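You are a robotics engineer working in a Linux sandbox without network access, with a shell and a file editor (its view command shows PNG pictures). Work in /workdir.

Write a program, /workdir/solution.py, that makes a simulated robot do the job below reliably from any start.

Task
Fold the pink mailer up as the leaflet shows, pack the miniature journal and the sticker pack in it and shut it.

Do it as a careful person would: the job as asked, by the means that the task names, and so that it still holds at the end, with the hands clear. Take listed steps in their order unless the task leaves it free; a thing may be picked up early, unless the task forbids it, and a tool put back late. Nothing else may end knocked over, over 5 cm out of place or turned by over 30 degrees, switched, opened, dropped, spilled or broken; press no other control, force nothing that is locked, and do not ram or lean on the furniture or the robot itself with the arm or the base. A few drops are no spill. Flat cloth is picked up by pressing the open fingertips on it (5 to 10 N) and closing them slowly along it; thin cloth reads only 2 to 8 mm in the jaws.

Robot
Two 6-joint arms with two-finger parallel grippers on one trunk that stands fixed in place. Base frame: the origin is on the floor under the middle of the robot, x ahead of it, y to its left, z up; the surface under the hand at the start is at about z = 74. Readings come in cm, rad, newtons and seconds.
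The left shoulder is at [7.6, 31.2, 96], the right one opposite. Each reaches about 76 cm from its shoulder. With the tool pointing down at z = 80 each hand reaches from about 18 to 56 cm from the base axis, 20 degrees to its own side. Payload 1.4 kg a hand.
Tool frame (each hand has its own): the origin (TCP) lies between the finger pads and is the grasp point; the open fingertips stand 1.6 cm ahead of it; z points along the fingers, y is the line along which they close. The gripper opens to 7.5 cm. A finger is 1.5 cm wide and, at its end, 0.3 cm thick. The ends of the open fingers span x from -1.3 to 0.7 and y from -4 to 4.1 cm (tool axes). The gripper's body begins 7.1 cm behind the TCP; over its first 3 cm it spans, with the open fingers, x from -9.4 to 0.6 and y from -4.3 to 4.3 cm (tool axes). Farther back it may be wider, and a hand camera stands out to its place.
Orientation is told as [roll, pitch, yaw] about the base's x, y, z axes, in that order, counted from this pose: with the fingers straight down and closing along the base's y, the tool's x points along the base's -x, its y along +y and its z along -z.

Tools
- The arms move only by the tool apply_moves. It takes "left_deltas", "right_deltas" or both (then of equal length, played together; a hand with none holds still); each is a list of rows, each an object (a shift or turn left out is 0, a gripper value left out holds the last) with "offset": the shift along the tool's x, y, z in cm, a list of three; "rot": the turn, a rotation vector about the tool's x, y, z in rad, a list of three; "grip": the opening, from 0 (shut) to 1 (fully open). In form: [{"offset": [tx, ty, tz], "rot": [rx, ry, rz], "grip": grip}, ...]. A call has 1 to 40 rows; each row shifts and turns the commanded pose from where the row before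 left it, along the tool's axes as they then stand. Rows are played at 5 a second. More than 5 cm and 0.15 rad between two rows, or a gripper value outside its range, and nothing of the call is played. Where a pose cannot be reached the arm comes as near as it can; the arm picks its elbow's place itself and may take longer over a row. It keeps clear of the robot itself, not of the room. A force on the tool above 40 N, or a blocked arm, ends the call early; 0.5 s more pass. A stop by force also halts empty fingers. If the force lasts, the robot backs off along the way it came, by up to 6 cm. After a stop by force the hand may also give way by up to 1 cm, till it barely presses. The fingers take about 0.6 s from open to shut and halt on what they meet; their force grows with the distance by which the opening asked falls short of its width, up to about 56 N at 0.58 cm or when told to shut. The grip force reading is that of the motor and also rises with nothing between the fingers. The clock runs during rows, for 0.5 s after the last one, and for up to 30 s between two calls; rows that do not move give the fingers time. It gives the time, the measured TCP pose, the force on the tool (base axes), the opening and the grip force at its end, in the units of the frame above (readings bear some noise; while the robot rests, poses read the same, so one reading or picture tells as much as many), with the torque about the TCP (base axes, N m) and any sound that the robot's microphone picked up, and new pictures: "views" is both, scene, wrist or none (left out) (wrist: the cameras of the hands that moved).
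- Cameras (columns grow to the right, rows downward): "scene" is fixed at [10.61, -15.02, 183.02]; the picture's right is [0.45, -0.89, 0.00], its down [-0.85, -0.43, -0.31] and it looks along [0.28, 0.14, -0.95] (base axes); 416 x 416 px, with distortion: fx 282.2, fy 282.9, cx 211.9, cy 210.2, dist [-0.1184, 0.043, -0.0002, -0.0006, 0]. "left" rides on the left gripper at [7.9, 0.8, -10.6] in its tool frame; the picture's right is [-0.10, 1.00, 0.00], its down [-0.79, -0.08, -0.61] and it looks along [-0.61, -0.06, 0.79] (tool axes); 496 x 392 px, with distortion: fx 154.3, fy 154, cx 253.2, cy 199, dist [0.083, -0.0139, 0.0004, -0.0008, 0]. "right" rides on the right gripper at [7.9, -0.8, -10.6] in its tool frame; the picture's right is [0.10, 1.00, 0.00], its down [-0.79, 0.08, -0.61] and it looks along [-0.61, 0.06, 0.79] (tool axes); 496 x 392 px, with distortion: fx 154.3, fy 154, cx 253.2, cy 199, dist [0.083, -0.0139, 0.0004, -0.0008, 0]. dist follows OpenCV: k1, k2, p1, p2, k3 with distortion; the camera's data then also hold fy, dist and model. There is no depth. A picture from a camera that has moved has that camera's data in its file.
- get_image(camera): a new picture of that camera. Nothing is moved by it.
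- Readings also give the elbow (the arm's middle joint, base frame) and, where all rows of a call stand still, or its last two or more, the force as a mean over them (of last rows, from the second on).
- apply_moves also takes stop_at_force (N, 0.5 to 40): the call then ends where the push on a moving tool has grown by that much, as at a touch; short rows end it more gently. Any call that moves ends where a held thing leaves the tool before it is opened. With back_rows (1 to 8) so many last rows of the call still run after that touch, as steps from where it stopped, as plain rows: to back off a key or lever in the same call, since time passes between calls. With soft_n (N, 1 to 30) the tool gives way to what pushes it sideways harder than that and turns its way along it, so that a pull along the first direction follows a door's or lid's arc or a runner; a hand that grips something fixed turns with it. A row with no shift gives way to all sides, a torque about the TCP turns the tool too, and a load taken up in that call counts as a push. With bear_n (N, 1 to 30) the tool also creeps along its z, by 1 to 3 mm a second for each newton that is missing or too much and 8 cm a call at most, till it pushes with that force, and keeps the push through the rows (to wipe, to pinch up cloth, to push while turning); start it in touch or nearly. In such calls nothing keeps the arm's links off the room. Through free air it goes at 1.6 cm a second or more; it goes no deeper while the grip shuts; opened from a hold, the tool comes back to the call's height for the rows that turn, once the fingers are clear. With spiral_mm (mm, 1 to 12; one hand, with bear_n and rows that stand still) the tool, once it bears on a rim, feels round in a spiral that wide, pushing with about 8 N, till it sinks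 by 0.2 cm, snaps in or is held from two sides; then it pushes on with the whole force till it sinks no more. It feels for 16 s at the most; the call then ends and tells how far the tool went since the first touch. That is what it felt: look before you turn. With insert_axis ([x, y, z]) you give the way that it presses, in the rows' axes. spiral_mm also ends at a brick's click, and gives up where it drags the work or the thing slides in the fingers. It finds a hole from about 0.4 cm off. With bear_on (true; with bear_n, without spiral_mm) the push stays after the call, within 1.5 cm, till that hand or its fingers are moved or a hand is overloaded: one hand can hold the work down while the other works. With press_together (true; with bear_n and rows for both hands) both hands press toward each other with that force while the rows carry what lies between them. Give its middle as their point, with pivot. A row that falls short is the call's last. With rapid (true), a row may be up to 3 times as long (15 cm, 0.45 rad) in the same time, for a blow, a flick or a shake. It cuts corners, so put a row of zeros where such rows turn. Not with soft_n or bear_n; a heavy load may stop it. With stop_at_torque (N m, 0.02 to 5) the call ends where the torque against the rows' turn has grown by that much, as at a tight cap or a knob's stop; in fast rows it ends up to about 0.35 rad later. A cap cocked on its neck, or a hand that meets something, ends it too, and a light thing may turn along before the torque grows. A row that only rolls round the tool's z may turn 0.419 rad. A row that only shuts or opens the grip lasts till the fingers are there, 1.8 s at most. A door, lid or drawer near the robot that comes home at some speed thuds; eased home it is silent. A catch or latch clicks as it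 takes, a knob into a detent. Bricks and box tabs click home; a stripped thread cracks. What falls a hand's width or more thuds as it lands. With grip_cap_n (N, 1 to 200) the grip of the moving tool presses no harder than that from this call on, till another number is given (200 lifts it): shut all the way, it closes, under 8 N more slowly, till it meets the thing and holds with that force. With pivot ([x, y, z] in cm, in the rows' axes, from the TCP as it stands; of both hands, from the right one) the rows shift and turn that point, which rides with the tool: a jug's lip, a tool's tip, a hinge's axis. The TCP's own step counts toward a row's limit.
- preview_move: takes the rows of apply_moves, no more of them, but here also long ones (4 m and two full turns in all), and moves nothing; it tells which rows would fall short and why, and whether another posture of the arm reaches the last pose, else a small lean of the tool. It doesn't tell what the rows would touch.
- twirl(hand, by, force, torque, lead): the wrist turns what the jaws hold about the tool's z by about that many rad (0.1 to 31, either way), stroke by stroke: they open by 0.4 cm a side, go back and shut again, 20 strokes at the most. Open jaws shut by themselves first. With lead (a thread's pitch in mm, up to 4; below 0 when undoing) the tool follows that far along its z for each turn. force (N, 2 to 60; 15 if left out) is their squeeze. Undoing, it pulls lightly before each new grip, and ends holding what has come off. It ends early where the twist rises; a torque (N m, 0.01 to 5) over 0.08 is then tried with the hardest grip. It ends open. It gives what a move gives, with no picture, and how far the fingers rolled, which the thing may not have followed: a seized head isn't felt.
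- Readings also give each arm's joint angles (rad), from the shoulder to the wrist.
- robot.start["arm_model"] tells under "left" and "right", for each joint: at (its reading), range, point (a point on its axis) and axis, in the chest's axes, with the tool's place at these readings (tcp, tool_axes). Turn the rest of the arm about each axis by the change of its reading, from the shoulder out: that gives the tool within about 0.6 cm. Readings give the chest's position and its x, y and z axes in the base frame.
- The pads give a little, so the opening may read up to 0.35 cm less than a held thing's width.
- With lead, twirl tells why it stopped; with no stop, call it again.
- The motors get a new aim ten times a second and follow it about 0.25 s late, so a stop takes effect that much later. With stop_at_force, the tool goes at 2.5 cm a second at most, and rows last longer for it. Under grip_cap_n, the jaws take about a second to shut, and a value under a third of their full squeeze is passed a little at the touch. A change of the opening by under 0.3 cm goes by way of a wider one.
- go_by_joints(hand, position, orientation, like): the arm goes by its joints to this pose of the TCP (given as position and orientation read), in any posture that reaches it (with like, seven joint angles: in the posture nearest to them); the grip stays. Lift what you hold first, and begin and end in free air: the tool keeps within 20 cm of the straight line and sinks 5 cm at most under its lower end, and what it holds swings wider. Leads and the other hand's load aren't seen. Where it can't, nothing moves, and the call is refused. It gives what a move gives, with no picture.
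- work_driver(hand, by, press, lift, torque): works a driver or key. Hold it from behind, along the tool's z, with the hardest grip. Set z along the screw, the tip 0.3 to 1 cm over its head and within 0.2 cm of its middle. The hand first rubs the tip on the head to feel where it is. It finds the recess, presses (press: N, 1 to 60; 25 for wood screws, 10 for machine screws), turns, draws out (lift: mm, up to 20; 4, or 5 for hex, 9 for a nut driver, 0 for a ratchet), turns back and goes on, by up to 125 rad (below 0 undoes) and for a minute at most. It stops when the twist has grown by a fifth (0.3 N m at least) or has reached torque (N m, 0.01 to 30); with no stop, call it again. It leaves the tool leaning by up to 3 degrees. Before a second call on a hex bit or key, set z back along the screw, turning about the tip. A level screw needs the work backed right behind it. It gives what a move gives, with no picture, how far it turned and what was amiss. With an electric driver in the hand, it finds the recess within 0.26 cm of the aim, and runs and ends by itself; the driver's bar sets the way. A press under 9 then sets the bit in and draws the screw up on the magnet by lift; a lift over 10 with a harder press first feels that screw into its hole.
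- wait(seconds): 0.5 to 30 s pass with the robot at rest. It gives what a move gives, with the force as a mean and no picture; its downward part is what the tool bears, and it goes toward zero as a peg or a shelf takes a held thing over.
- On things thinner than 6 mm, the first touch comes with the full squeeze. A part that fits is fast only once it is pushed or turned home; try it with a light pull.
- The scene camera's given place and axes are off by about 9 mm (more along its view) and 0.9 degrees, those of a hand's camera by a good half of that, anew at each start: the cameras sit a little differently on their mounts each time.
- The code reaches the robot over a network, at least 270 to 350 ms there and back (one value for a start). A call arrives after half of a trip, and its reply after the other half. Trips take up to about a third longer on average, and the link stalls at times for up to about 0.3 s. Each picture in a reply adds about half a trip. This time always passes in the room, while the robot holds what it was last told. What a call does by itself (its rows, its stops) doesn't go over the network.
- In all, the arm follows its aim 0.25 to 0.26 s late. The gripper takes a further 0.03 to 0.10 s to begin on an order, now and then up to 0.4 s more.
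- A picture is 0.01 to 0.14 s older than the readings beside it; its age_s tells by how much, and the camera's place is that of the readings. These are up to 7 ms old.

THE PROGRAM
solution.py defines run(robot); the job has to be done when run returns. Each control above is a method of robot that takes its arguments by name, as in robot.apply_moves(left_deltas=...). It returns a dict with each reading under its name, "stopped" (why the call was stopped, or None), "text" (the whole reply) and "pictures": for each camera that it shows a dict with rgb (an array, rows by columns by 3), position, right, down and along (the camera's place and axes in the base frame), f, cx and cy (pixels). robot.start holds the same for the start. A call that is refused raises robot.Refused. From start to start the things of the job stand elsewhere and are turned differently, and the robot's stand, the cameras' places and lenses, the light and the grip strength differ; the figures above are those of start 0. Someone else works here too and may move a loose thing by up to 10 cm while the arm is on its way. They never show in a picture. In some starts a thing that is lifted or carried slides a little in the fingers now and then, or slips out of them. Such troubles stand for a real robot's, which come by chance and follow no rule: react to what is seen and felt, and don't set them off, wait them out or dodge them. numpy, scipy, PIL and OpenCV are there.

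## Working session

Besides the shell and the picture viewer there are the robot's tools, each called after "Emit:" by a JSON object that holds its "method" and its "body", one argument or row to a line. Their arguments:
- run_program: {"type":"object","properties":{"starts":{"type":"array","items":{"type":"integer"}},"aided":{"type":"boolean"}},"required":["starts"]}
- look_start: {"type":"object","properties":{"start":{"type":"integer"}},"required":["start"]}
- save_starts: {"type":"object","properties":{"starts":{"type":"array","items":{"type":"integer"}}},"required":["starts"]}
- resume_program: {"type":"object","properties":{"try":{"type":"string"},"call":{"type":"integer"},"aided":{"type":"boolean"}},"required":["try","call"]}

Start 0 reads:
time: 0.0
left_position: [25.93, 47.18, 101.52]
left_orientation: [0.0, 0.002, 0.017]
left_contact_force: [-0.3, -0.5, -0.2]
left_torque: [-0.03, 0.01, 0.01]
left_width: 7.5
left_finger_force: 0.0
left_joint angles: [-0.616, 0.108, 0.0, 1.571, 1.464, 1.573, -0.599]
left_elbow: [10.01, 32.79, 122.21]
right_position: [26.93, -45.39, 101.63]
right_orientation: [-0.003, 0.003, -0.011]
right_contact_force: [0.0, -0.3, -0.1]
right_torque: [-0.01, -0.03, 0.0]
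right_width: 7.5
right_finger_force: 0.1
right_joint angles: [-0.545, 0.103, 0.0, 1.574, 1.466, 1.576, -0.534]
right_elbow: [10.0, -32.41, 122.29]
chest position: [0.01, 0.0, 95.99]
chest axes: [[1.0, -0.0002, 0.0], [0.0002, 1.0, 0.0], [0.0, 0.0, 1.0]]
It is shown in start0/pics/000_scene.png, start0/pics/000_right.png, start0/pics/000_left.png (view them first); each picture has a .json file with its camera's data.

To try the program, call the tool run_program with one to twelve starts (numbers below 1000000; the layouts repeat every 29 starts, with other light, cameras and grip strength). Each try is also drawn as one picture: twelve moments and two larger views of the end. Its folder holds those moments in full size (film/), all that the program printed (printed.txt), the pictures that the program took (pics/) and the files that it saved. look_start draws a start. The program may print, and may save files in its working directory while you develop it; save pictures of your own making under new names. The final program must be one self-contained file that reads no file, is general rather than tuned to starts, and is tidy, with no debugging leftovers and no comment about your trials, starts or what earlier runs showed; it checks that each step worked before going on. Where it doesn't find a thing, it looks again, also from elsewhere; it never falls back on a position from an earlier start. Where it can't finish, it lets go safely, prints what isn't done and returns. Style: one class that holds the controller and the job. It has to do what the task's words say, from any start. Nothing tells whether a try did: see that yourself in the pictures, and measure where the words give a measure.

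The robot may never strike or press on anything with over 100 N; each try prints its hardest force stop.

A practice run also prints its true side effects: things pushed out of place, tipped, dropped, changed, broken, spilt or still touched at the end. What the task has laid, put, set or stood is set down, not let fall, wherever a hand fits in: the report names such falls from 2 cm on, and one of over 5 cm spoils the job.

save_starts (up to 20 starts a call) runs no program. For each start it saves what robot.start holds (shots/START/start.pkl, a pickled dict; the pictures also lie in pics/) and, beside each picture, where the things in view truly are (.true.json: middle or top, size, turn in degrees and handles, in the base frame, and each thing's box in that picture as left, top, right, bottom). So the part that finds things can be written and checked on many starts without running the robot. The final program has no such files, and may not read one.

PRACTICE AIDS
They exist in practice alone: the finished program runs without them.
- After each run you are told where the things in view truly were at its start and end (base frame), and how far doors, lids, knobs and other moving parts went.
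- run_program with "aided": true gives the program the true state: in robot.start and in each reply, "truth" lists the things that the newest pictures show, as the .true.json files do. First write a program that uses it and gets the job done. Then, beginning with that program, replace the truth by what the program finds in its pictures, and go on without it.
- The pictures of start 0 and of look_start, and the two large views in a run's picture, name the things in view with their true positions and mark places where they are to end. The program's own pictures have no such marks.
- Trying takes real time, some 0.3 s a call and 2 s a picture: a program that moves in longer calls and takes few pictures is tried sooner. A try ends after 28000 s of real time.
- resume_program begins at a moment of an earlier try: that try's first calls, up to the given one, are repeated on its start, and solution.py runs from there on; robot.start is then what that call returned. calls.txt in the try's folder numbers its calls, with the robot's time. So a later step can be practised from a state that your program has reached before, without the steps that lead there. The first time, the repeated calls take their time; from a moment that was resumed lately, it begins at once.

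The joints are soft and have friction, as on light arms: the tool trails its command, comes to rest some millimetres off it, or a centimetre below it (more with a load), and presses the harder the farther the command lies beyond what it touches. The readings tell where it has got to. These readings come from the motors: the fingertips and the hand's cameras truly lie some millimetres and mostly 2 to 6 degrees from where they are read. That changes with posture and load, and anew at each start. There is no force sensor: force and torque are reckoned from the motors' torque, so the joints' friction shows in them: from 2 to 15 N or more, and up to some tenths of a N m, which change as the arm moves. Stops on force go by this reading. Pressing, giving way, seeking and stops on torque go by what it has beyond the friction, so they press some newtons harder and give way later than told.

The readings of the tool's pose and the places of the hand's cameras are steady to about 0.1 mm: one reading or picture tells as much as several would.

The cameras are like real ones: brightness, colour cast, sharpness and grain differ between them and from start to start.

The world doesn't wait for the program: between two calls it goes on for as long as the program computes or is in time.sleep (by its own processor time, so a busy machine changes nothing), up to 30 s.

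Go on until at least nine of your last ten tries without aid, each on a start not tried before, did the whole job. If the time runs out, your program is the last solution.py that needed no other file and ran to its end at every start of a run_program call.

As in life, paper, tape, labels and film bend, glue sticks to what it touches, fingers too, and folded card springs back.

```bash
cd /workdir; ls -laR . | head -50; cat start0/pics/*.json; nproc; free -g
```

```text
.:
total 16
drwxr-xr-x  4 agent agent 4096 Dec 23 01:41 .
drwxr-xr-x 22 root  root  4096 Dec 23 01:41 ..
drwxr-xr-x  2 agent agent 4096 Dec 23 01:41 pics
drwxr-xr-x  3 agent agent 4096 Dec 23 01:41 start0

./pics:
total 8
drwxr-xr-x 2 agent agent 4096 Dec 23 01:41 .
drwxr-xr-x 4 agent agent 4096 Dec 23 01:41 ..

./start0:
total 12
drwxr-xr-x 3 agent agent 4096 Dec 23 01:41 .
drwxr-xr-x 4 agent agent 4096 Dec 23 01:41 ..
drwxr-xr-x 2 agent agent 4096 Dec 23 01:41 pics

./start0/pics:
total 744
drwxr-xr-x 2 agent agent   4096 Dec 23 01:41 .
drwxr-xr-x 3 agent agent   4096 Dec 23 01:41 ..
-rw-r--r-- 1 agent agent    276 Jan  1  1970 000_left.json
-rw-r--r-- 1 agent agent 277797 Jan  1  1970 000_left.png
-rw-r--r-- 1 agent agent    275 Jan  1  1970 000_right.json
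-rw-r--r-- 1 agent agent 213777 Jan  1  1970 000_right.png
-rw-r--r-- 1 agent agent    273 Jan  1  1970 000_scene.json
-rw-r--r-- 1 agent agent 244225 Jan  1  1970 000_scene.png
{"position": [17.97, 47.77, 112.12], "right": [0.0806, 0.9968, -0.0016], "down": [0.7905, -0.0629, 0.6093], "along": [0.6072, -0.0504, -0.7929], "f": 154.3, "cx": 253.2, "cy": 199.0, "fy": 154.0, "dist": [0.083, -0.0139, 0.0004, -0.0008, 0], "model": "radial", "age_s": 0.023}{"position": [19.02, -46.0, 112.28], "right": [-0.0872, 0.9962, -0.0036], "down": [0.7912, 0.0714, 0.6074], "along": [0.6053, 0.0502, -0.7944], "f": 154.3, "cx": 253.2, "cy": 199.0, "fy": 154.0, "dist": [0.083, -0.0139, 0.0004, -0.0008, 0], "model": "radial", "age_s": 0.038}{"position": [10.61, -15.02, 183.02], "right": [0.4527, -0.8917, 0.0], "down": [-0.8465, -0.4298, -0.314], "along": [0.28, 0.1422, -0.9494], "f": 282.2, "cx": 211.9, "cy": 210.2, "fy": 282.9, "dist": [-0.1184, 0.043, -0.0002, -0.0006, 0], "model": "radial", "age_s": 0.052}2
               total        used        free      shared  buff/cache   available
Mem:               3           0           3           0           0           3
Swap:              0           0           0
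```

View /workdir/start0/pics/000_scene.png

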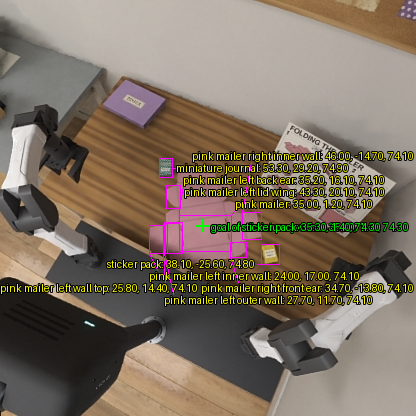

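View /workdir/start0/pics/000_right.png

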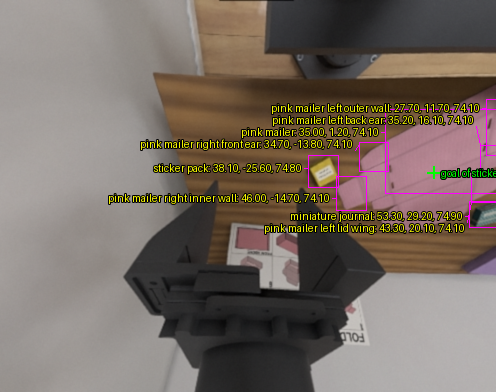

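View /workdir/start0/pics/000_left.png

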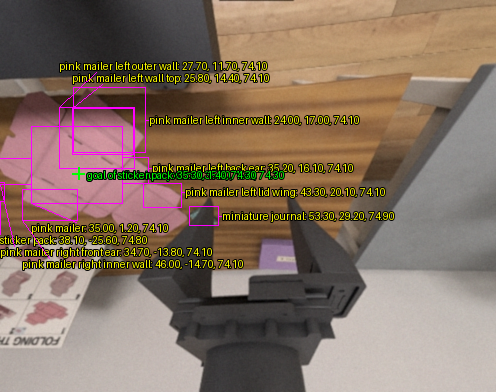

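Emit:
{"method": "save_starts", "body": {
  "starts": [0,1,2,3,4,5,6,7,8,9,10,11,12,13,14,15,16,17,18,19]
}}

```text
shots/0: start.pkl, pics/000_scene.true.json, pics/000_right.true.json, pics/000_left.true.json
shots/1: start.pkl, pics/000_scene.true.json, pics/000_right.true.json, pics/000_left.true.json
shots/2: start.pkl, pics/000_scene.true.json, pics/000_right.true.json, pics/000_left.true.json
shots/3: start.pkl, pics/000_scene.true.json, pics/000_right.true.json, pics/000_left.true.json
shots/4: start.pkl, pics/000_scene.true.json, pics/000_right.true.json, pics/000_left.true.json
shots/5: start.pkl, pics/000_scene.true.json, pics/000_right.true.json, pics/000_left.true.json
shots/6: start.pkl, pics/000_scene.true.json, pics/000_right.true.json, pics/000_left.true.json
shots/7: start.pkl, pics/000_scene.true.json, pics/000_right.true.json, pics/000_left.true.json
shots/8: start.pkl, pics/000_scene.true.json, pics/000_right.true.json, pics/000_left.true.json
shots/9: start.pkl, pics/000_scene.true.json, pics/000_right.true.json, pics/000_left.true.json
shots/10: start.pkl, pics/000_scene.true.json, pics/000_right.true.json, pics/000_left.true.json
shots/11: start.pkl, pics/000_scene.true.json, pics/000_right.true.json, pics/000_left.true.json
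shots/12: start.pkl, pics/000_scene.true.json, pics/000_right.true.json, pics/000_left.true.json
shots/13: start.pkl, pics/000_scene.true.json, pics/000_right.true.json, pics/000_left.true.json
shots/14: start.pkl, pics/000_scene.true.json, pics/000_right.true.json, pics/000_left.true.json
shots/15: start.pkl, pics/000_scene.true.json, pics/000_right.true.json, pics/000_left.true.json
shots/16: start.pkl, pics/000_scene.true.json, pics/000_right.true.json, pics/000_left.true.json
shots/17: start.pkl, pics/000_scene.true.json, pics/000_right.true.json, pics/000_left.true.json
shots/18: start.pkl, pics/000_scene.true.json, pics/000_right.true.json, pics/000_left.true.json
shots/19: start.pkl, pics/000_scene.true.json, pics/000_right.true.json, pics/000_left.true.json
```

Emit:
{"method": "look_start", "body": {
  "start": 1
}}

```text
time: 0.0
left_position: [35.41, 17.94, 95.14]
left_orientation: [0.007, -0.011, -0.007]
left_contact_force: [0.5, 0.1, 0.0]
left_torque: [-0.01, -0.02, -0.04]
left_width: 7.5
left_finger_force: 0.0
left_joint angles: [0.347, 0.33, 0.0, 1.55, 1.253, 1.581, 0.34]
left_elbow: [15.9, 26.39, 121.01]
right_position: [30.62, -13.2, 95.06]
right_orientation: [0.012, 0.003, 0.009]
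right_contact_force: [0.9, -0.7, -0.6]
right_torque: [0.06, -0.01, 0.07]
right_width: 7.5
right_finger_force: 0.0
right_joint angles: [0.52, 0.244, 0.0, 1.669, 1.225, 1.559, 0.511]
right_elbow: [13.31, -25.8, 121.59]
chest position: [0.02, 0.0, 96.01]
chest axes: [[1.0, -0.0002, 0.0], [0.0002, 1.0, 0.0], [0.0, 0.0, 1.0]]
pictures: runs/002_start1/pics/000_scene.png, runs/002_start1/pics/000_right.png, runs/002_start1/pics/000_left.png
```

```bash
cd /workdir; ls shots/0 shots/0/pics; python3 -m json.tool shots/0/pics/000_scene.true.json | tr -d ' \n' | sed 's/{"name/\n{"name/g'; echo; python3 -c "
import pickle
d=pickle.load(open('shots/0/start.pkl','rb'))
for k,v in d.items():
    if k!='pictures': print(k,repr(v))
for k,v in d['pictures'].items(): print(k,{a:(b if a!='rgb' else b.shape) for a,b in v.items()})
"; pip list 2>/dev/null
```

```text
shots/0:
pics
start.pkl

shots/0/pics:
000_left.json
000_left.png
000_left.true.json
000_right.json
000_right.png
000_right.true.json
000_scene.json
000_scene.png
000_scene.true.json
{"time_s":0.0,"things":[
{"name":"pinkmailer","centre":[35.0,1.2,74.1],"size":[19.6,11.8,0.3],"yaw":-55.0,"tilt":0,"foot_top_z":[74.0,74.3],"box":[179,215,231,251]},
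{"name":"miniaturejournal","centre":[53.3,29.2,74.9],"size":[5.4,7.8,1.8],"yaw":120.0,"tilt":0,"foot_top_z":[74.0,75.8],"box":[159,158,172,177]},
{"name":"pinkmailerinside","top":[35.3,1.4,74.3],"size":[15.2,9.1],"yaw":-55.0},
{"name":"stickerpack","centre":[38.1,-25.6,74.8],"size":[5.0,7.0,1.6],"yaw":-54.0,"tilt":0,"foot_top_z":[74.0,75.6],"box":[261,244,279,264]},
{"name":"pinkmailerleftinnerwall","centre":[24.0,17.0,74.1],"handles":[[22.8,18.8,74.1]],"moves":"turns","axis":[0.82,0.57,0.0],"pivot":[25.6,14.7,74.1],"now":0.0,"shut_open":[90.0,0.0],"box":[149,225,165,253]},
{"name":"pinkmailerrightfrontear","centre":[34.7,-13.8,74.1],"handles":[[36.2,-15.2,74.1]],"moves":"turns","axis":[-0.82,-0.57,0.0],"pivot":[33.0,-11.7,74.1],"now":-0.0,"shut_open":[90.0,0.0],"box":[230,242,246,257]},
{"name":"pinkmailerleftlidwing","centre":[43.3,20.1,74.1],"handles":[[43.2,22.5,74.1]],"moves":"turns","axis":[0.82,0.57,0.0],"pivot":[44.3,18.2,74.1],"now":0.0,"shut_open":[90.0,0.0],"box":[166,185,180,208]},
{"name":"pinkmailerleftbackear","centre":[35.2,16.1,74.1],"handles":[[33.7,17.6,74.1]],"moves":"turns","axis":[0.82,0.57,0.0],"pivot":[36.9,14.0,74.1],"now":0.0,"shut_open":[90.0,0.0],"box":[165,208,179,223]},
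{"name":"pinkmailerleftwalltop","centre":[25.8,14.4,74.1],"moves":"turns","axis":[0.82,0.57,0.0],"pivot":[26.0,14.1,74.1],"now":0.0,"shut_open":[90.0,0.0],"box":[163,224,167,253]},
{"name":"pinkmailerrightinnerwall","centre":[46.0,-14.7,74.1],"handles":[[47.2,-16.5,74.1]],"moves":"turns","axis":[-0.82,-0.57,0.0],"pivot":[44.3,-12.3,74.1],"now":0.0,"shut_open":[90.0,0.0],"box":[242,212,261,239]},
{"name":"pinkmailerleftouterwall","centre":[27.7,11.7,74.1],"moves":"turns","axis":[0.82,0.57,0.0],"pivot":[29.4,9.2,74.1],"now":-0.0,"shut_open":[90.0,0.0],"box":[164,222,182,253]}]}
stopped None
text 'time: 0.0\nleft_position: [25.93, 47.18, 101.52]\nleft_orientation: [0.0, 0.002, 0.017]\nleft_contact_force: [-0.3, -0.5, -0.2]\nleft_torque: [-0.03, 0.01, 0.01]\nleft_width: 7.5\nleft_finger_force: 0.0\nleft_joint angles: [-0.616, 0.108, 0.0, 1.571, 1.464, 1.573, -0.599]\nleft_elbow: [10.01, 32.79, 122.21]\nright_position: [26.93, -45.39, 101.63]\nright_orientation: [-0.003, 0.003, -0.011]\nright_contact_force: [0.0, -0.3, -0.1]\nright_torque: [-0.01, -0.03, 0.0]\nright_width: 7.5\nright_finger_force: 0.1\nright_joint angles: [-0.545, 0.103, 0.0, 1.574, 1.466, 1.576, -0.534]\nright_elbow: [10.0, -32.41, 122.29]\nchest position: [0.01, 0.0, 95.99]\nchest axes: [[1.0, -0.0002, 0.0], [0.0002, 1.0, 0.0], [0.0, 0.0, 1.0]]'
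time 0.0
left_position [25.93, 47.18, 101.52]
left_orientation [0.0, 0.002, 0.017]
left_contact_force [-0.3, -0.5, -0.2]
left_torque [-0.03, 0.01, 0.01]
left_width 7.5
left_finger_force 0.0
left_joint angles [-0.616, 0.108, 0.0, 1.571, 1.464, 1.573, -0.599]
left_elbow [10.01, 32.79, 122.21]
right_position [26.93, -45.39, 101.63]
right_orientation [-0.003, 0.003, -0.011]
right_contact_force [0.0, -0.3, -0.1]
right_torque [-0.01, -0.03, 0.0]
right_width 7.5
right_finger_force 0.1
right_joint angles [-0.545, 0.103, 0.0, 1.574, 1.466, 1.576, -0.534]
right_elbow [10.0, -32.41, 122.29]
chest position [0.01, 0.0, 95.99]
chest axes [[1.0, -0.0002, 0.0], [0.0002, 1.0, 0.0], [0.0, 0.0, 1.0]]
arm_model {'left': {'at': [-0.6168, 0.10891, 0.0, 1.57115, 1.46363, 1.57167, -0.59952], 'range': [[-2.58309, 3.01942], [-1.53589, 2.05949], [0.0, 0.0], [0.03491, 3.05433], [-1.53589, 1.53589], [0.03491, 3.10669], [-2.05949, 2.05949]], 'point': [[6.0, 30.0, -4.09], [7.63, 31.15, 0.0], [7.63, 31.15, 0.0], [9.97, 32.81, 26.24], [30.37, 47.28, 29.54], [33.58, 49.56, 22.13], [30.35, 47.27, 18.61]], 'axis': [[0.0, 0.0, -1.0], [-0.5785, 0.8157, 0.0], [0.0, 0.0, 0.0], [-0.5785, 0.8157, 0.0], [-0.5785, 0.8157, 0.0], [0.8157, 0.5785, -0.002], [0.0022, 0.0005, 1.0]], 'slides': [False, False, False, False, False, False, False], 'tcp': [25.92, 47.19, 5.52], 'tool_axes': [[-0.9998, -0.0174, 0.0022], [-0.0174, 0.9999, -0.0004], [-0.0022, -0.0005, -1.0]]}, 'right': {'at': [-0.54384, 0.1028, 0.0, 1.57394, 1.46677, 1.57586, -0.53407], 'range': [[-2.58309, 3.01942], [-1.53589, 2.05949], [0.0, 0.0], [0.03491, 3.05433], [-1.53589, 1.53589], [0.03491, 3.10669], [-2.05949, 2.05949]], 'point': [[6.0, -30.0, -4.09], [7.71, -31.03, 0.0], [7.71, -31.03, 0.0], [10.03, -32.43, 26.26], [31.42, -45.37, 29.64], [34.79, -47.41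, 22.23], [31.39, -45.37, 18.71]], 'axis': [[0.0, 0.0, 1.0], [0.5174, 0.8558, 0.0], [0.0, 0.0, 0.0], [0.5174, 0.8558, 0.0], [0.5174, 0.8558, 0.0], [-0.8558, 0.5174, 0.002], [-0.0043, -0.0034, -1.0]], 'slides': [False, False, False, False, False, False, False], 'tcp': [26.94, -45.38, 5.63], 'tool_axes': [[-0.9999, 0.0097, 0.0043], [0.0097, 0.9999, -0.0034], [-0.0043, -0.0034, -1.0]]}}
scene {'position': array([ 10.61, -15.02, 183.02]), 'right': array([ 0.4527, -0.8917,  0.    ]), 'down': array([-0.8465, -0.4298, -0.314 ]), 'along': array([ 0.28  ,  0.1422, -0.9494]), 'f': 282.2, 'cx': 211.9, 'cy': 210.2, 'fy': 282.9, 'dist': array([-0.1184,  0.043 , -0.0002, -0.0006,  0.    ]), 'model': 'radial', 'age_s': 0.052, 'rgb': (416, 416, 3)}
right {'position': array([ 19.02, -46.  , 112.28]), 'right': array([-0.0872,  0.9962, -0.0036]), 'down': array([0.7912, 0.0714, 0.6074]), 'along': array([ 0.6053,  0.0502, -0.7944]), 'f': 154.3, 'cx': 253.2, 'cy': 199.0, 'fy': 154.0, 'dist': array([ 0.083 , -0.0139,  0.0004, -0.0008,  0.    ]), 'model': 'radial', 'age_s': 0.038, 'rgb': (392, 496, 3)}
left {'position': array([ 17.97,  47.77, 112.12]), 'right': array([ 0.0806,  0.9968, -0.0016]), 'down': array([ 0.7905, -0.0629,  0.6093]), 'along': array([ 0.6072, -0.0504, -0.7929]), 'f': 154.3, 'cx': 253.2, 'cy': 199.0, 'fy': 154.0, 'dist': array([ 0.083 , -0.0139,  0.0004, -0.0008,  0.    ]), 'model': 'radial', 'age_s': 0.023, 'rgb': (392, 496, 3)}
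```

Emit:
{"method": "save_starts", "body": {
  "starts": [20,21,22,23,24,25,26,27,28,29,30,31,32,33,34,35,36,37,38,39]
}}

```text
shots/20: start.pkl, pics/000_scene.true.json, pics/000_right.true.json, pics/000_left.true.json
shots/21: start.pkl, pics/000_scene.true.json, pics/000_right.true.json, pics/000_left.true.json
shots/22: start.pkl, pics/000_scene.true.json, pics/000_right.true.json, pics/000_left.true.json
shots/23: start.pkl, pics/000_scene.true.json, pics/000_right.true.json, pics/000_left.true.json
shots/24: start.pkl, pics/000_scene.true.json, pics/000_right.true.json, pics/000_left.true.json
shots/25: start.pkl, pics/000_scene.true.json, pics/000_right.true.json, pics/000_left.true.json
shots/26: start.pkl, pics/000_scene.true.json, pics/000_right.true.json, pics/000_left.true.json
shots/27: start.pkl, pics/000_scene.true.json, pics/000_right.true.json, pics/000_left.true.json
shots/28: start.pkl, pics/000_scene.true.json, pics/000_right.true.json, pics/000_left.true.json
shots/29: start.pkl, pics/000_scene.true.json, pics/000_right.true.json, pics/000_left.true.json
shots/30: start.pkl, pics/000_scene.true.json, pics/000_right.true.json, pics/000_left.true.json
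shots/31: start.pkl, pics/000_scene.true.json, pics/000_right.true.json, pics/000_left.true.json
shots/32: start.pkl, pics/000_scene.true.json, pics/000_right.true.json, pics/000_left.true.json
shots/33: start.pkl, pics/000_scene.true.json, pics/000_right.true.json, pics/000_left.true.json
shots/34: start.pkl, pics/000_scene.true.json, pics/000_right.true.json, pics/000_left.true.json
shots/35: start.pkl, pics/000_scene.true.json, pics/000_right.true.json, pics/000_left.true.json
shots/36: start.pkl, pics/000_scene.true.json, pics/000_right.true.json, pics/000_left.true.json
shots/37: start.pkl, pics/000_scene.true.json, pics/000_right.true.json, pics/000_left.true.json
shots/38: start.pkl, pics/000_scene.true.json, pics/000_right.true.json, pics/000_left.true.json
shots/39: start.pkl, pics/000_scene.true.json, pics/000_right.true.json, pics/000_left.true.json
```

View /workdir/runs/002_start1/pics/000_scene.png

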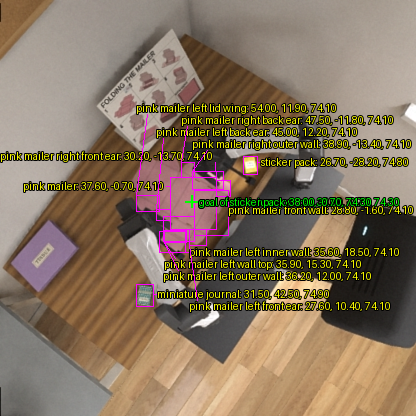

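```bash
cd /workdir; mkdir -p dev view; cat > dev/summ.py <<'E'
import json,pickle,numpy as np
names=set()
for s in range(40):
    T={}
    for c in ['scene','left','right']:
        for t in json.load(open(f'shots/{s}/pics/000_{c}.true.json'))['things']:
            T[t['name']]=t; names.add(t['name'])
    d=pickle.load(open(f'shots/{s}/start.pkl','rb'))
    f=lambda n:(T[n]['centre'],T[n]['yaw'],T[n]['size']) if n in T else None
    print(s,f('pink mailer'),T.get('pink mailer inside',{}).get('size'),'J',f('miniature journal'),'S',f('sticker pack'),d['pictures']['scene']['position'])
print(names)
E
python3 dev/summ.py; python3 -c "import scipy,cv2,numpy,sys;print(scipy.__version__,cv2.__version__,numpy.__version__,sys.version)"; python3 -c "import matplotlib"; python3 -c "import mujoco"; which gcc g++
python3 - <<'E'
import pickle,cv2,numpy as np
ims=[pickle.load(open(f'shots/{s}/start.pkl','rb'))['pictures']['scene']['rgb'] for s in range(12)]
im=np.vstack([np.hstack(ims[i*4:i*4+4]) for i in range(3)])
cv2.imwrite('view/a.png',im[...,::-1])
E
```

```text
0 ([35.0, 1.2, 74.1], -55.0, [19.6, 11.8, 0.3]) [15.2, 9.1] J ([53.3, 29.2, 74.9], 120.0, [5.4, 7.8, 1.8]) S ([38.1, -25.6, 74.8], -54.0, [5.0, 7.0, 1.6]) [ 10.61 -15.02 183.02]
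1 ([37.6, -0.7, 74.1], -84.0, [19.6, 11.8, 0.3]) [15.2, 9.1] J ([31.5, 42.5, 74.9], 28.0, [5.4, 7.8, 1.8]) S ([26.7, -28.2, 74.8], 44.0, [5.0, 7.0, 1.6]) [ 18.88  11.08 189.31]
2 ([40.0, -1.1, 74.1], 38.0, [19.6, 11.8, 0.3]) [15.2, 9.1] J ([44.2, 32.2, 74.9], 25.0, [5.4, 7.8, 1.8]) S ([52.2, -24.7, 74.8], -94.0, [5.0, 7.0, 1.6]) [ 30.6  -32.67 180.28]
3 ([48.2, -3.1, 74.1], -8.0, [19.6, 11.8, 0.3]) [15.2, 9.1] J ([41.0, 36.3, 74.9], -58.0, [5.4, 7.8, 1.8]) S ([58.6, -33.9, 74.8], -29.0, [5.0, 7.0, 1.6]) [ 14.89 -27.18 186.66]
4 ([38.5, -7.6, 74.1], -89.0, [19.6, 11.8, 0.3]) [15.2, 9.1] J ([32.6, 30.4, 74.9], 143.0, [5.4, 7.8, 1.8]) S ([36.0, -39.8, 74.8], 162.0, [5.0, 7.0, 1.6]) [ 26.37  80.03 190.35]
5 ([46.8, 11.4, 74.1], -126.0, [19.6, 11.8, 0.3]) [15.2, 9.1] J ([48.4, 36.7, 74.9], 79.0, [5.4, 7.8, 1.8]) S ([68.3, -16.5, 74.8], 175.0, [5.0, 7.0, 1.6]) [ 18.53  -2.81 184.12]
6 ([43.9, 9.0, 74.1], -65.0, [19.6, 11.8, 0.3]) [15.2, 9.1] J ([36.8, 37.6, 74.9], 145.0, [5.4, 7.8, 1.8]) S ([56.2, -26.7, 74.8], 17.0, [5.0, 7.0, 1.6]) [  9.34 -10.79 183.31]
7 ([50.9, 7.6, 74.1], 8.0, [19.6, 11.8, 0.3]) [15.2, 9.1] J ([36.3, 47.4, 74.9], 131.0, [5.4, 7.8, 1.8]) S ([39.8, -9.8, 74.8], 88.0, [5.0, 7.0, 1.6]) [ 12.52 -22.13 183.87]
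8 ([42.9, -7.2, 74.1], 56.0, [19.6, 11.8, 0.3]) [15.2, 9.1] J ([36.4, 22.6, 74.9], 67.0, [5.4, 7.8, 1.8]) S ([34.2, -37.6, 74.8], 1.0, [5.0, 7.0, 1.6]) [  8.81  10.73 212.87]
9 ([48.7, -9.7, 74.1], -124.0, [19.6, 11.8, 0.3]) [15.2, 9.1] J ([43.1, 18.1, 74.9], 102.0, [5.4, 7.8, 1.8]) S ([43.5, -37.1, 74.8], -142.0, [5.0, 7.0, 1.6]) [ 32.19  10.79 181.39]
10 ([34.6, 4.3, 74.1], -87.0, [19.6, 11.8, 0.3]) [15.2, 9.1] J ([27.8, 41.3, 74.9], 121.0, [5.4, 7.8, 1.8]) S ([43.5, -25.1, 74.8], -48.0, [5.0, 7.0, 1.6]) [  7.13  -7.29 189.09]
11 ([45.0, -7.3, 74.1], -102.0, [19.6, 11.8, 0.3]) [15.2, 9.1] J ([50.0, 31.7, 74.9], 38.0, [5.4, 7.8, 1.8]) S ([60.8, -34.4, 74.8], 35.0, [5.0, 7.0, 1.6]) [ 22.74 -27.29 184.98]
12 ([40.7, 9.8, 74.1], -76.0, [19.6, 11.8, 0.3]) [15.2, 9.1] J ([52.6, 38.5, 74.9], 105.0, [5.4, 7.8, 1.8]) S ([46.0, -18.4, 74.8], 0.0, [5.0, 7.0, 1.6]) [ 24.39  21.26 189.25]
13 ([42.9, 12.6, 74.1], -58.0, [19.6, 11.8, 0.3]) [15.2, 9.1] J ([41.6, 52.2, 74.9], -90.0, [5.4, 7.8, 1.8]) S ([41.2, -16.8, 74.8], -162.0, [5.0, 7.0, 1.6]) [ 17.57  -9.47 181.18]
14 ([37.7, 7.0, 74.1], -105.0, [19.6, 11.8, 0.3]) [15.2, 9.1] J ([35.8, 38.8, 74.9], 61.0, [5.4, 7.8, 1.8]) S ([45.1, -34.1, 74.8], -111.0, [5.0, 7.0, 1.6]) [ 15.97  13.72 188.96]
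15 ([40.4, 8.5, 74.1], -101.0, [19.6, 11.8, 0.3]) [15.2, 9.1] J ([52.4, 36.0, 74.9], 58.0, [5.4, 7.8, 1.8]) S ([27.4, -25.3, 74.8], 143.0, [5.0, 7.0, 1.6]) [  2.24   0.21 147.44]
16 ([52.5, 5.6, 74.1], 137.0, [19.6, 11.8, 0.3]) [15.2, 9.1] J ([45.4, 37.7, 74.9], 140.0, [5.4, 7.8, 1.8]) S ([39.7, -32.8, 74.8], -20.0, [5.0, 7.0, 1.6]) [ 31.07 -26.44 183.3 ]
17 ([49.8, 16.3, 74.1], -136.0, [19.6, 11.8, 0.3]) [15.2, 9.1] J ([52.7, 42.5, 74.9], 81.0, [5.4, 7.8, 1.8]) S ([45.1, -12.7, 74.8], 104.0, [5.0, 7.0, 1.6]) [ 10.21 -13.82 187.92]
18 ([47.5, -2.5, 74.1], -162.0, [19.6, 11.8, 0.3]) [15.2, 9.1] J ([35.2, 39.6, 74.9], 84.0, [5.4, 7.8, 1.8]) S ([41.7, -37.3, 74.8], 4.0, [5.0, 7.0, 1.6]) [  5.73 -12.54 218.12]
19 ([47.3, -3.7, 74.1], -127.0, [19.6, 11.8, 0.3]) [15.2, 9.1] J ([33.2, 25.5, 74.9], -7.0, [5.4, 7.8, 1.8]) S ([44.8, -48.2, 74.8], -153.0, [5.0, 7.0, 1.6]) [-125.99  189.21  184.72]
20 ([41.9, 11.4, 74.1], -149.0, [19.6, 11.8, 0.3]) [15.2, 9.1] J ([30.5, 33.4, 74.9], -1.0, [5.4, 7.8, 1.8]) S ([35.3, -18.5, 74.8], 173.0, [5.0, 7.0, 1.6]) [ 11.63   2.45 182.38]
21 ([48.1, -1.0, 74.1], -55.0, [19.6, 11.8, 0.3]) [15.2, 9.1] J ([48.6, 37.7, 74.9], -69.0, [5.4, 7.8, 1.8]) S ([37.0, -28.1, 74.8], -89.0, [5.0, 7.0, 1.6]) [  6.95  -5.8  187.96]
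22 ([35.2, -16.9, 74.1], -53.0, [19.6, 11.8, 0.3]) [15.2, 9.1] J ([39.7, 18.7, 74.9], -74.0, [5.4, 7.8, 1.8]) S ([28.0, -37.6, 74.8], -175.0, [5.0, 7.0, 1.6]) [ 11.49 -27.84 177.07]
23 ([51.5, 2.1, 74.1], 8.0, [19.6, 11.8, 0.3]) [15.2, 9.1] J ([32.0, 47.2, 74.9], 40.0, [5.4, 7.8, 1.8]) S ([43.4, -35.8, 74.8], 7.0, [5.0, 7.0, 1.6]) [  6.8   -5.98 227.09]
24 ([46.7, 14.2, 74.1], -157.0, [19.6, 11.8, 0.3]) [15.2, 9.1] J ([43.5, 35.7, 74.9], -124.0, [5.4, 7.8, 1.8]) S ([41.0, -27.1, 74.8], 163.0, [5.0, 7.0, 1.6]) [ 17.82  78.75 160.93]
25 ([47.8, 11.6, 74.1], -173.0, [19.6, 11.8, 0.3]) [15.2, 9.1] J ([42.5, 31.3, 74.9], -128.0, [5.4, 7.8, 1.8]) S ([37.3, -22.1, 74.8], -98.0, [5.0, 7.0, 1.6]) [ 31.15  -7.86 183.8 ]
26 ([44.6, -0.7, 74.1], -56.0, [19.6, 11.8, 0.3]) [15.2, 9.1] J ([42.0, 27.1, 74.9], 132.0, [5.4, 7.8, 1.8]) S ([56.2, -33.2, 74.8], 163.0, [5.0, 7.0, 1.6]) [ 16.08  -0.47 185.24]
27 ([43.8, -5.7, 74.1], -54.0, [19.6, 11.8, 0.3]) [15.2, 9.1] J ([37.8, 27.7, 74.9], 101.0, [5.4, 7.8, 1.8]) S ([37.1, -34.4, 74.8], 58.0, [5.0, 7.0, 1.6]) [  5.88 -27.72 218.75]
28 ([44.7, 1.8, 74.1], -83.0, [19.6, 11.8, 0.3]) [15.2, 9.1] J ([44.5, 45.1, 74.9], -84.0, [5.4, 7.8, 1.8]) S ([32.1, -39.2, 74.8], -132.0, [5.0, 7.0, 1.6]) [ 17.05  -0.49 189.51]
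29 ([35.0, 1.2, 74.1], -55.0, [19.6, 11.8, 0.3]) [15.2, 9.1] J ([53.3, 29.2, 74.9], 120.0, [5.4, 7.8, 1.8]) S ([38.1, -25.6, 74.8], -54.0, [5.0, 7.0, 1.6]) [ -1.59  22.16 219.09]
30 ([37.6, -0.7, 74.1], -84.0, [19.6, 11.8, 0.3]) [15.2, 9.1] J ([31.5, 42.5, 74.9], 28.0, [5.4, 7.8, 1.8]) S ([26.7, -28.2, 74.8], 44.0, [5.0, 7.0, 1.6]) [ 17.2    8.93 187.63]
31 ([40.0, -1.1, 74.1], 38.0, [19.6, 11.8, 0.3]) [15.2, 9.1] J ([44.2, 32.2, 74.9], 25.0, [5.4, 7.8, 1.8]) S ([52.2, -24.7, 74.8], -94.0, [5.0, 7.0, 1.6]) [ 24.34   8.92 186.27]
32 ([48.2, -3.1, 74.1], -8.0, [19.6, 11.8, 0.3]) [15.2, 9.1] J ([41.0, 36.3, 74.9], -58.0, [5.4, 7.8, 1.8]) S ([58.6, -33.9, 74.8], -29.0, [5.0, 7.0, 1.6]) [  8.62 -14.23 186.08]
33 ([38.5, -7.6, 74.1], -89.0, [19.6, 11.8, 0.3]) [15.2, 9.1] J ([32.6, 30.4, 74.9], 143.0, [5.4, 7.8, 1.8]) S ([36.0, -39.8, 74.8], 162.0, [5.0, 7.0, 1.6]) [ 12.13 -18.76 181.45]
34 ([46.8, 11.4, 74.1], -126.0, [19.6, 11.8, 0.3]) [15.2, 9.1] J ([48.4, 36.7, 74.9], 79.0, [5.4, 7.8, 1.8]) S ([68.3, -16.5, 74.8], 175.0, [5.0, 7.0, 1.6]) [ 12.68  14.07 182.1 ]
35 ([43.9, 9.0, 74.1], -65.0, [19.6, 11.8, 0.3]) [15.2, 9.1] J ([36.8, 37.6, 74.9], 145.0, [5.4, 7.8, 1.8]) S ([56.2, -26.7, 74.8], 17.0, [5.0, 7.0, 1.6]) [  3.79 -46.62 171.34]
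36 ([50.9, 7.6, 74.1], 8.0, [19.6, 11.8, 0.3]) [15.2, 9.1] J ([36.3, 47.4, 74.9], 131.0, [5.4, 7.8, 1.8]) S ([39.8, -9.8, 74.8], 88.0, [5.0, 7.0, 1.6]) [ 11.98 -13.34 185.23]
37 ([42.9, -7.2, 74.1], 56.0, [19.6, 11.8, 0.3]) [15.2, 9.1] J ([36.4, 22.6, 74.9], 67.0, [5.4, 7.8, 1.8]) S ([34.3, -37.6, 74.8], 1.0, [5.0, 7.0, 1.6]) [ 21.15  14.75 177.51]
38 ([48.7, -9.7, 74.1], -124.0, [19.6, 11.8, 0.3]) [15.2, 9.1] J ([43.1, 18.1, 74.9], 102.0, [5.4, 7.8, 1.8]) S ([43.5, -37.1, 74.8], -142.0, [5.0, 7.0, 1.6]) [ 19.81  -2.68 181.71]
39 ([34.6, 4.3, 74.1], -87.0, [19.6, 11.8, 0.3]) [15.2, 9.1] J ([27.8, 41.3, 74.9], 121.0, [5.4, 7.8, 1.8]) S ([43.5, -25.1, 74.8], -48.0, [5.0, 7.0, 1.6]) [ 16.74 -27.73 187.73]
{'pink mailer right back ear', 'pink mailer back wall', 'sticker pack', 'pink mailer right lid wing', 'miniature journal', 'pink mailer left inner wall', 'pink mailer inside', 'pink mailer right wall top', 'pink mailer left outer wall', 'pink mailer lid', 'pink mailer front wall', 'pink mailer right outer wall', 'pink mailer tuck flap', 'pink mailer right front ear', 'pink mailer left lid wing', 'pink mailer right inner wall', 'pink mailer', 'leaflet', 'pink mailer left back ear', 'pink mailer left wall top', 'pink mailer left front ear'}
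1.16.1 4.12.0 2.3.5 3.13.15 (main, Aug  5 2026, 12:25:43) [GCC 15.3.0]Traceback (most recent call last):
  File "<string>", line 1, in <module>
    import matplotlib
ModuleNotFoundError: No module named 'matplotlib'
which: no gcc in (/usr/local/sbin:/usr/local/bin:/usr/sbin:/usr/bin:/sbin:/bin)
which: no g++ in (/usr/local/sbin:/usr/local/bin:/usr/sbin:/usr/bin:/sbin:/bin)
```

View /workdir/view/a.png

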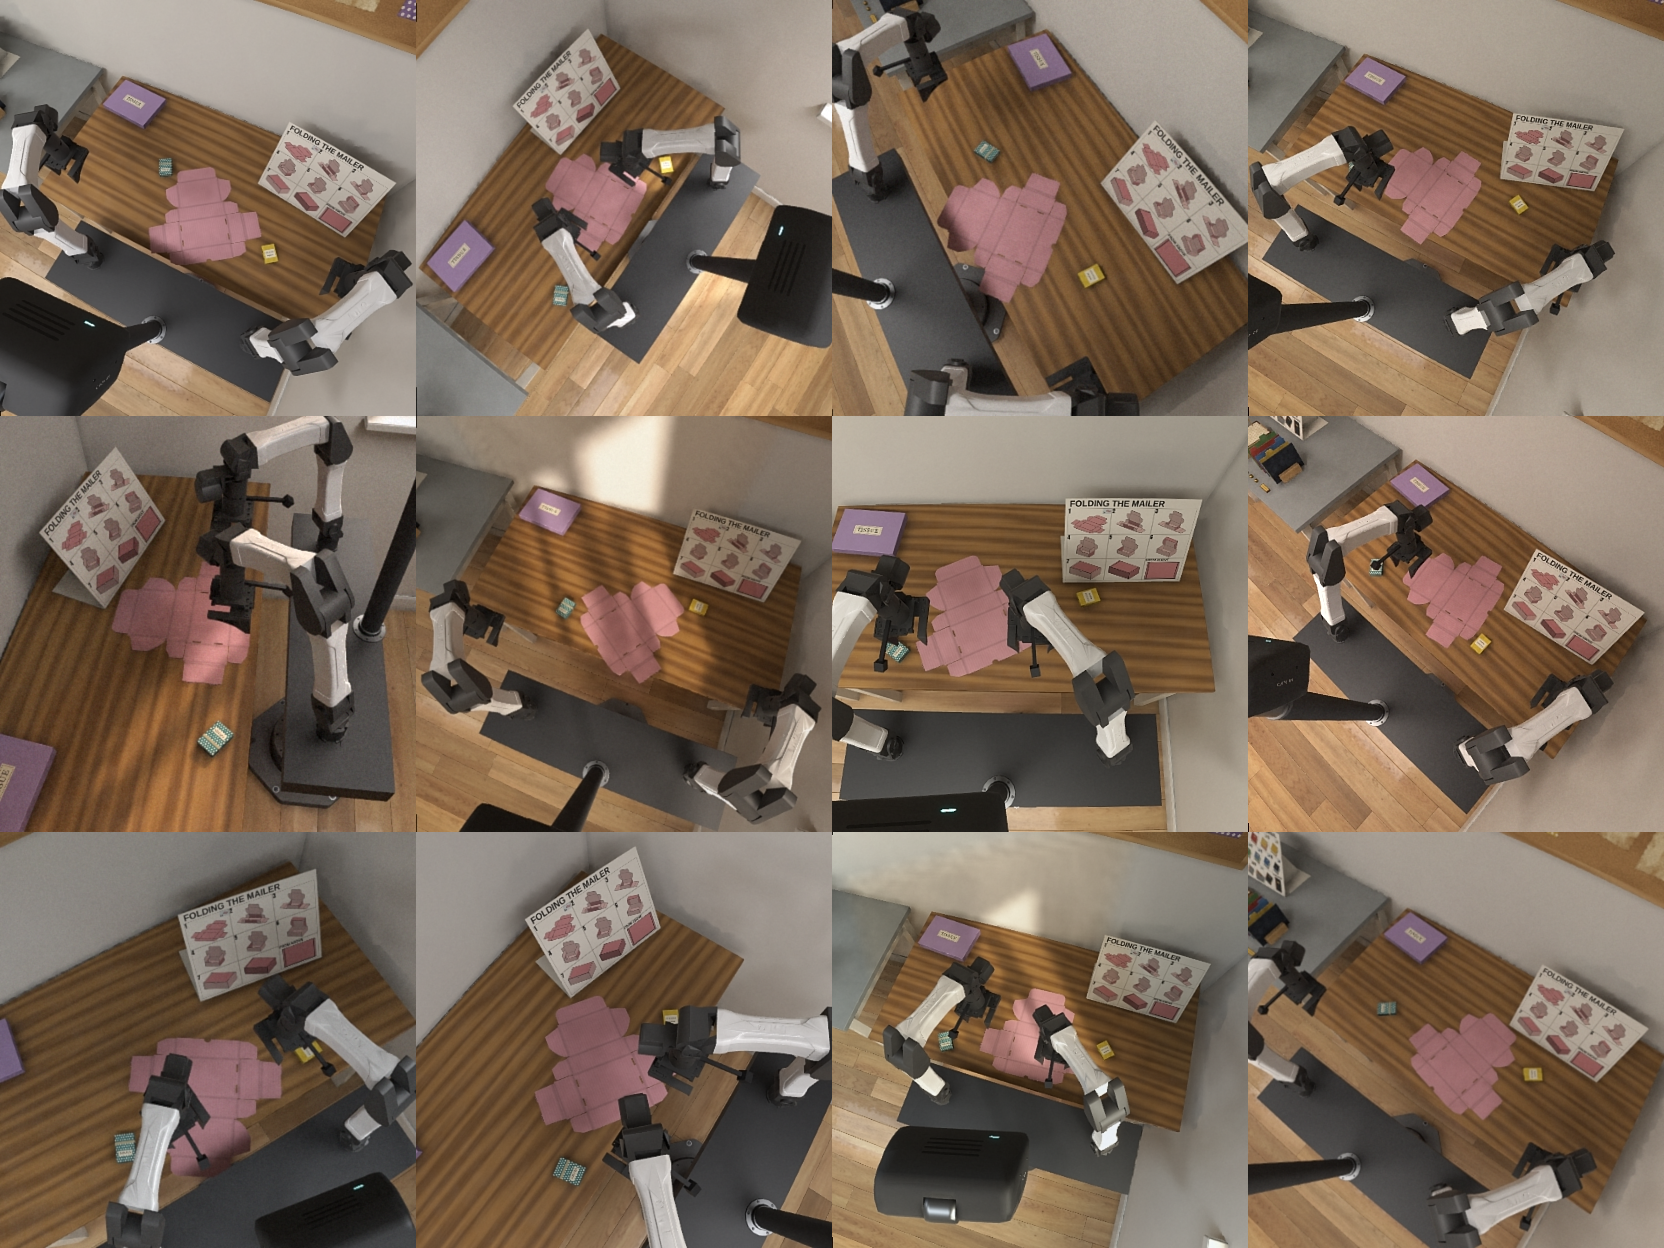

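```bash
cd /workdir; cat > dev/geom.py <<'E'
import json,pickle,numpy as np,collections
np.set_printoptions(precision=2,suppress=True)
acc=collections.defaultdict(lambda:collections.defaultdict(list))
for s in range(40):
    T={}
    for c in ['scene','left','right']:
        for t in json.load(open(f'shots/{s}/pics/000_{c}.true.json'))['things']:
            T[t['name']]=t
    if 'leaflet' in T: print(s,T['leaflet'])
    m=T['pink mailer inside']; a=np.radians(m['yaw']); c=np.array(m['top']);c[2]=74
    R=np.array([[np.cos(a),-np.sin(a),0],[np.sin(a),np.cos(a),0],[0,0,1]])
    for n,t in T.items():
        if not n.startswith('pink'): continue
        for k in ['centre','pivot']:
            if k in t: acc[n][k].append(R.T@(np.array(t[k])-c))
        if 'handles' in t: acc[n]['handles'].append((np.array(t['handles'])-c)@R)
        if 'axis' in t: acc[n]['axis'].append(R.T@np.array(t['axis']))
        for k in ['now','shut_open']:
            if k in t: acc[n][k].append(t[k])
for n in sorted(acc):
    print(n)
    for k,v in acc[n].items(): print('   ',k,np.mean(v,0).round(2).tolist(),'sd',np.std(v,0).max().round(2),len(v))
E
python3 dev/geom.py; python3 -c "import mujoco;print(mujoco.__version__)"
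python3 - <<'E'
import pickle,cv2,numpy as np
ims=[pickle.load(open(f'shots/{s}/start.pkl','rb'))['pictures']['scene']['rgb'] for s in range(12,32)]
print([i.shape for i in ims])
im=np.vstack([np.hstack(ims[i*5:i*5+5]) for i in range(4)])
cv2.imwrite('view/a.png',im[...,::-1])
E
```

```text
14 {'name': 'leaflet', 'centre': [72.3, -34.8, 87.3], 'size': [42.0, 19.3, 26.5], 'yaw': -101.0, 'tilt': 0, 'foot_top_z': [74.0, 100.5], 'box': [189, 221, 376, 386]}
36 {'name': 'leaflet', 'centre': [69.6, -27.2, 87.3], 'size': [42.0, 19.3, 26.5], 'yaw': -83.0, 'tilt': 0, 'foot_top_z': [74.0, 100.5], 'box': [224, 222, 432, 377]}
pink mailer
    centre [0.0, -0.41, 0.1] sd 0.04 40
pink mailer back wall
    centre [0.02, 8.46, 0.1] sd 0.06 31
    pivot [0.0, 5.49, 0.1] sd 0.05 31
    axis [1.0, -0.0, 0.0] sd 0.01 31
    now 0.0 sd 0.0 31
    shut_open [90.0, 0.0] sd 0.0 31
pink mailer front wall
    centre [-0.03, -9.24, 0.1] sd 0.06 30
    pivot [-0.01, -6.3, 0.1] sd 0.05 30
    axis [-1.0, 0.0, 0.0] sd 0.01 30
    now 0.0 sd 0.0 30
    shut_open [90.0, 0.0] sd 0.0 30
pink mailer left back ear
    centre [-12.08, 8.33, 0.1] sd 0.07 26
    pivot [-9.47, 8.54, 0.1] sd 0.07 26
    handles [[-14.18, 7.95, 0.1]] sd 0.08 26
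    axis [0.0, 1.0, 0.0] sd 0.01 26
    now 0.0 sd 0.0 26
    shut_open [90.0, 0.0] sd 0.0 26
pink mailer left front ear
    centre [-12.11, -9.11, 0.1] sd 0.08 34
    pivot [-9.51, -9.32, 0.1] sd 0.07 34
    handles [[-14.2, -8.71, 0.1]] sd 0.09 34
    axis [0.0, 1.0, 0.0] sd 0.01 34
    now 0.0 sd 0.0 34
    shut_open [90.0, 0.0] sd 0.0 34
pink mailer left inner wall
    centre [-19.31, -0.37, 0.1] sd 0.11 30
    pivot [-16.4, -0.36, 0.1] sd 0.1 30
    handles [[-21.44, -0.37, 0.1]] sd 0.11 30
    axis [0.0, 1.0, 0.0] sd 0.01 30
    now 0.0 sd 0.0 30
    shut_open [90.0, 0.0] sd 0.0 30
pink mailer left lid wing
    centre [-10.83, 17.26, 0.1] sd 0.12 17
    pivot [-8.67, 16.98, 0.1] sd 0.11 17
    handles [[-12.87, 18.48, 0.1]] sd 0.11 17
    axis [-0.0, 1.0, 0.0] sd 0.01 17
    now 0.0 sd 0.0 17
    shut_open [90.0, 0.0] sd 0.0 17
pink mailer left outer wall
    centre [-12.79, -0.38, 0.1] sd 0.08 32
    pivot [-9.83, -0.38, 0.1] sd 0.06 32
    axis [0.0, 1.0, 0.0] sd 0.01 32
    now 0.0 sd 0.0 32
    shut_open [90.0, 0.0] sd 0.0 32
pink mailer left wall top
    centre [-16.09, -0.37, 0.1] sd 0.09 31
    pivot [-15.73, -0.38, 0.1] sd 0.09 31
    axis [0.0, 1.0, 0.0] sd 0.01 31
    now 0.0 sd 0.0 31
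    shut_open [90.0, 0.0] sd 0.0 31
pink mailer lid
    centre [0.03, 17.14, 0.1] sd 0.11 20
    pivot [0.03, 11.39, 0.1] sd 0.08 20
    axis [1.0, -0.0, 0.0] sd 0.01 20
    now 0.0 sd 0.0 20
    shut_open [90.0, 0.0] sd 0.0 20
pink mailer right back ear
    centre [12.13, 8.28, 0.1] sd 0.07 28
    pivot [9.5, 8.5, 0.1] sd 0.06 28
    handles [[14.21, 7.88, 0.1]] sd 0.09 28
    axis [-0.0, -1.0, 0.0] sd 0.01 28
    now 0.0 sd 0.0 28
    shut_open [90.0, 0.0] sd 0.0 28
pink mailer right front ear
    centre [12.08, -9.16, 0.1] sd 0.06 30
    pivot [9.45, -9.37, 0.1] sd 0.06 30
    handles [[14.17, -8.78, 0.1]] sd 0.07 30
    axis [-0.0, -1.0, 0.0] sd 0.01 30
    now 0.0 sd 0.0 30
    shut_open [90.0, 0.0] sd 0.0 30
pink mailer right inner wall
    centre [19.31, -0.44, 0.1] sd 0.1 27
    pivot [16.4, -0.45, 0.1] sd 0.09 27
    handles [[21.44, -0.46, 0.1]] sd 0.1 27
    axis [-0.0, -1.0, 0.0] sd 0.01 27
    now 0.0 sd 0.0 27
    shut_open [90.0, 0.0] sd 0.0 27
pink mailer right lid wing
    centre [10.91, 17.24, 0.1] sd 0.1 21
    pivot [8.74, 16.96, 0.1] sd 0.1 21
    handles [[12.93, 18.46, 0.1]] sd 0.11 21
    axis [-0.0, -1.0, 0.0] sd 0.01 21
    now 0.0 sd 0.0 21
    shut_open [90.0, 0.0] sd 0.0 21
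pink mailer right outer wall
    centre [12.79, -0.43, 0.1] sd 0.08 27
    pivot [9.84, -0.43, 0.1] sd 0.05 27
    axis [-0.0, -1.0, 0.0] sd 0.01 27
    now 0.0 sd 0.0 27
    shut_open [90.0, 0.0] sd 0.0 27
pink mailer right wall top
    centre [16.07, -0.47, 0.1] sd 0.08 24
    pivot [15.72, -0.45, 0.1] sd 0.08 24
    axis [-0.0, -1.0, 0.0] sd 0.0 24
    now 0.0 sd 0.0 24
    shut_open [90.0, 0.0] sd 0.0 24
pink mailer tuck flap
    centre [0.05, 25.47, 0.1] sd 0.16 13
    pivot [0.04, 22.84, 0.1] sd 0.15 13
    handles [[0.08, 27.26, 0.1]] sd 0.16 13
    axis [1.0, -0.0, 0.0] sd 0.01 13
    now 0.0 sd 0.0 13
    shut_open [90.0, 0.0] sd 0.0 13
3.10.0
[(416, 416, 3), (416, 416, 3), (416, 416, 3), (416, 416, 3), (416, 416, 3), (416, 416, 3), (416, 416, 3), (416, 416, 3), (416, 416, 3), (416, 416, 3), (416, 416, 3), (416, 416, 3), (416, 416, 3), (416, 416, 3), (416, 416, 3), (416, 416, 3), (416, 416, 3), (416, 416, 3), (416, 416, 3), (416, 416, 3)]
```

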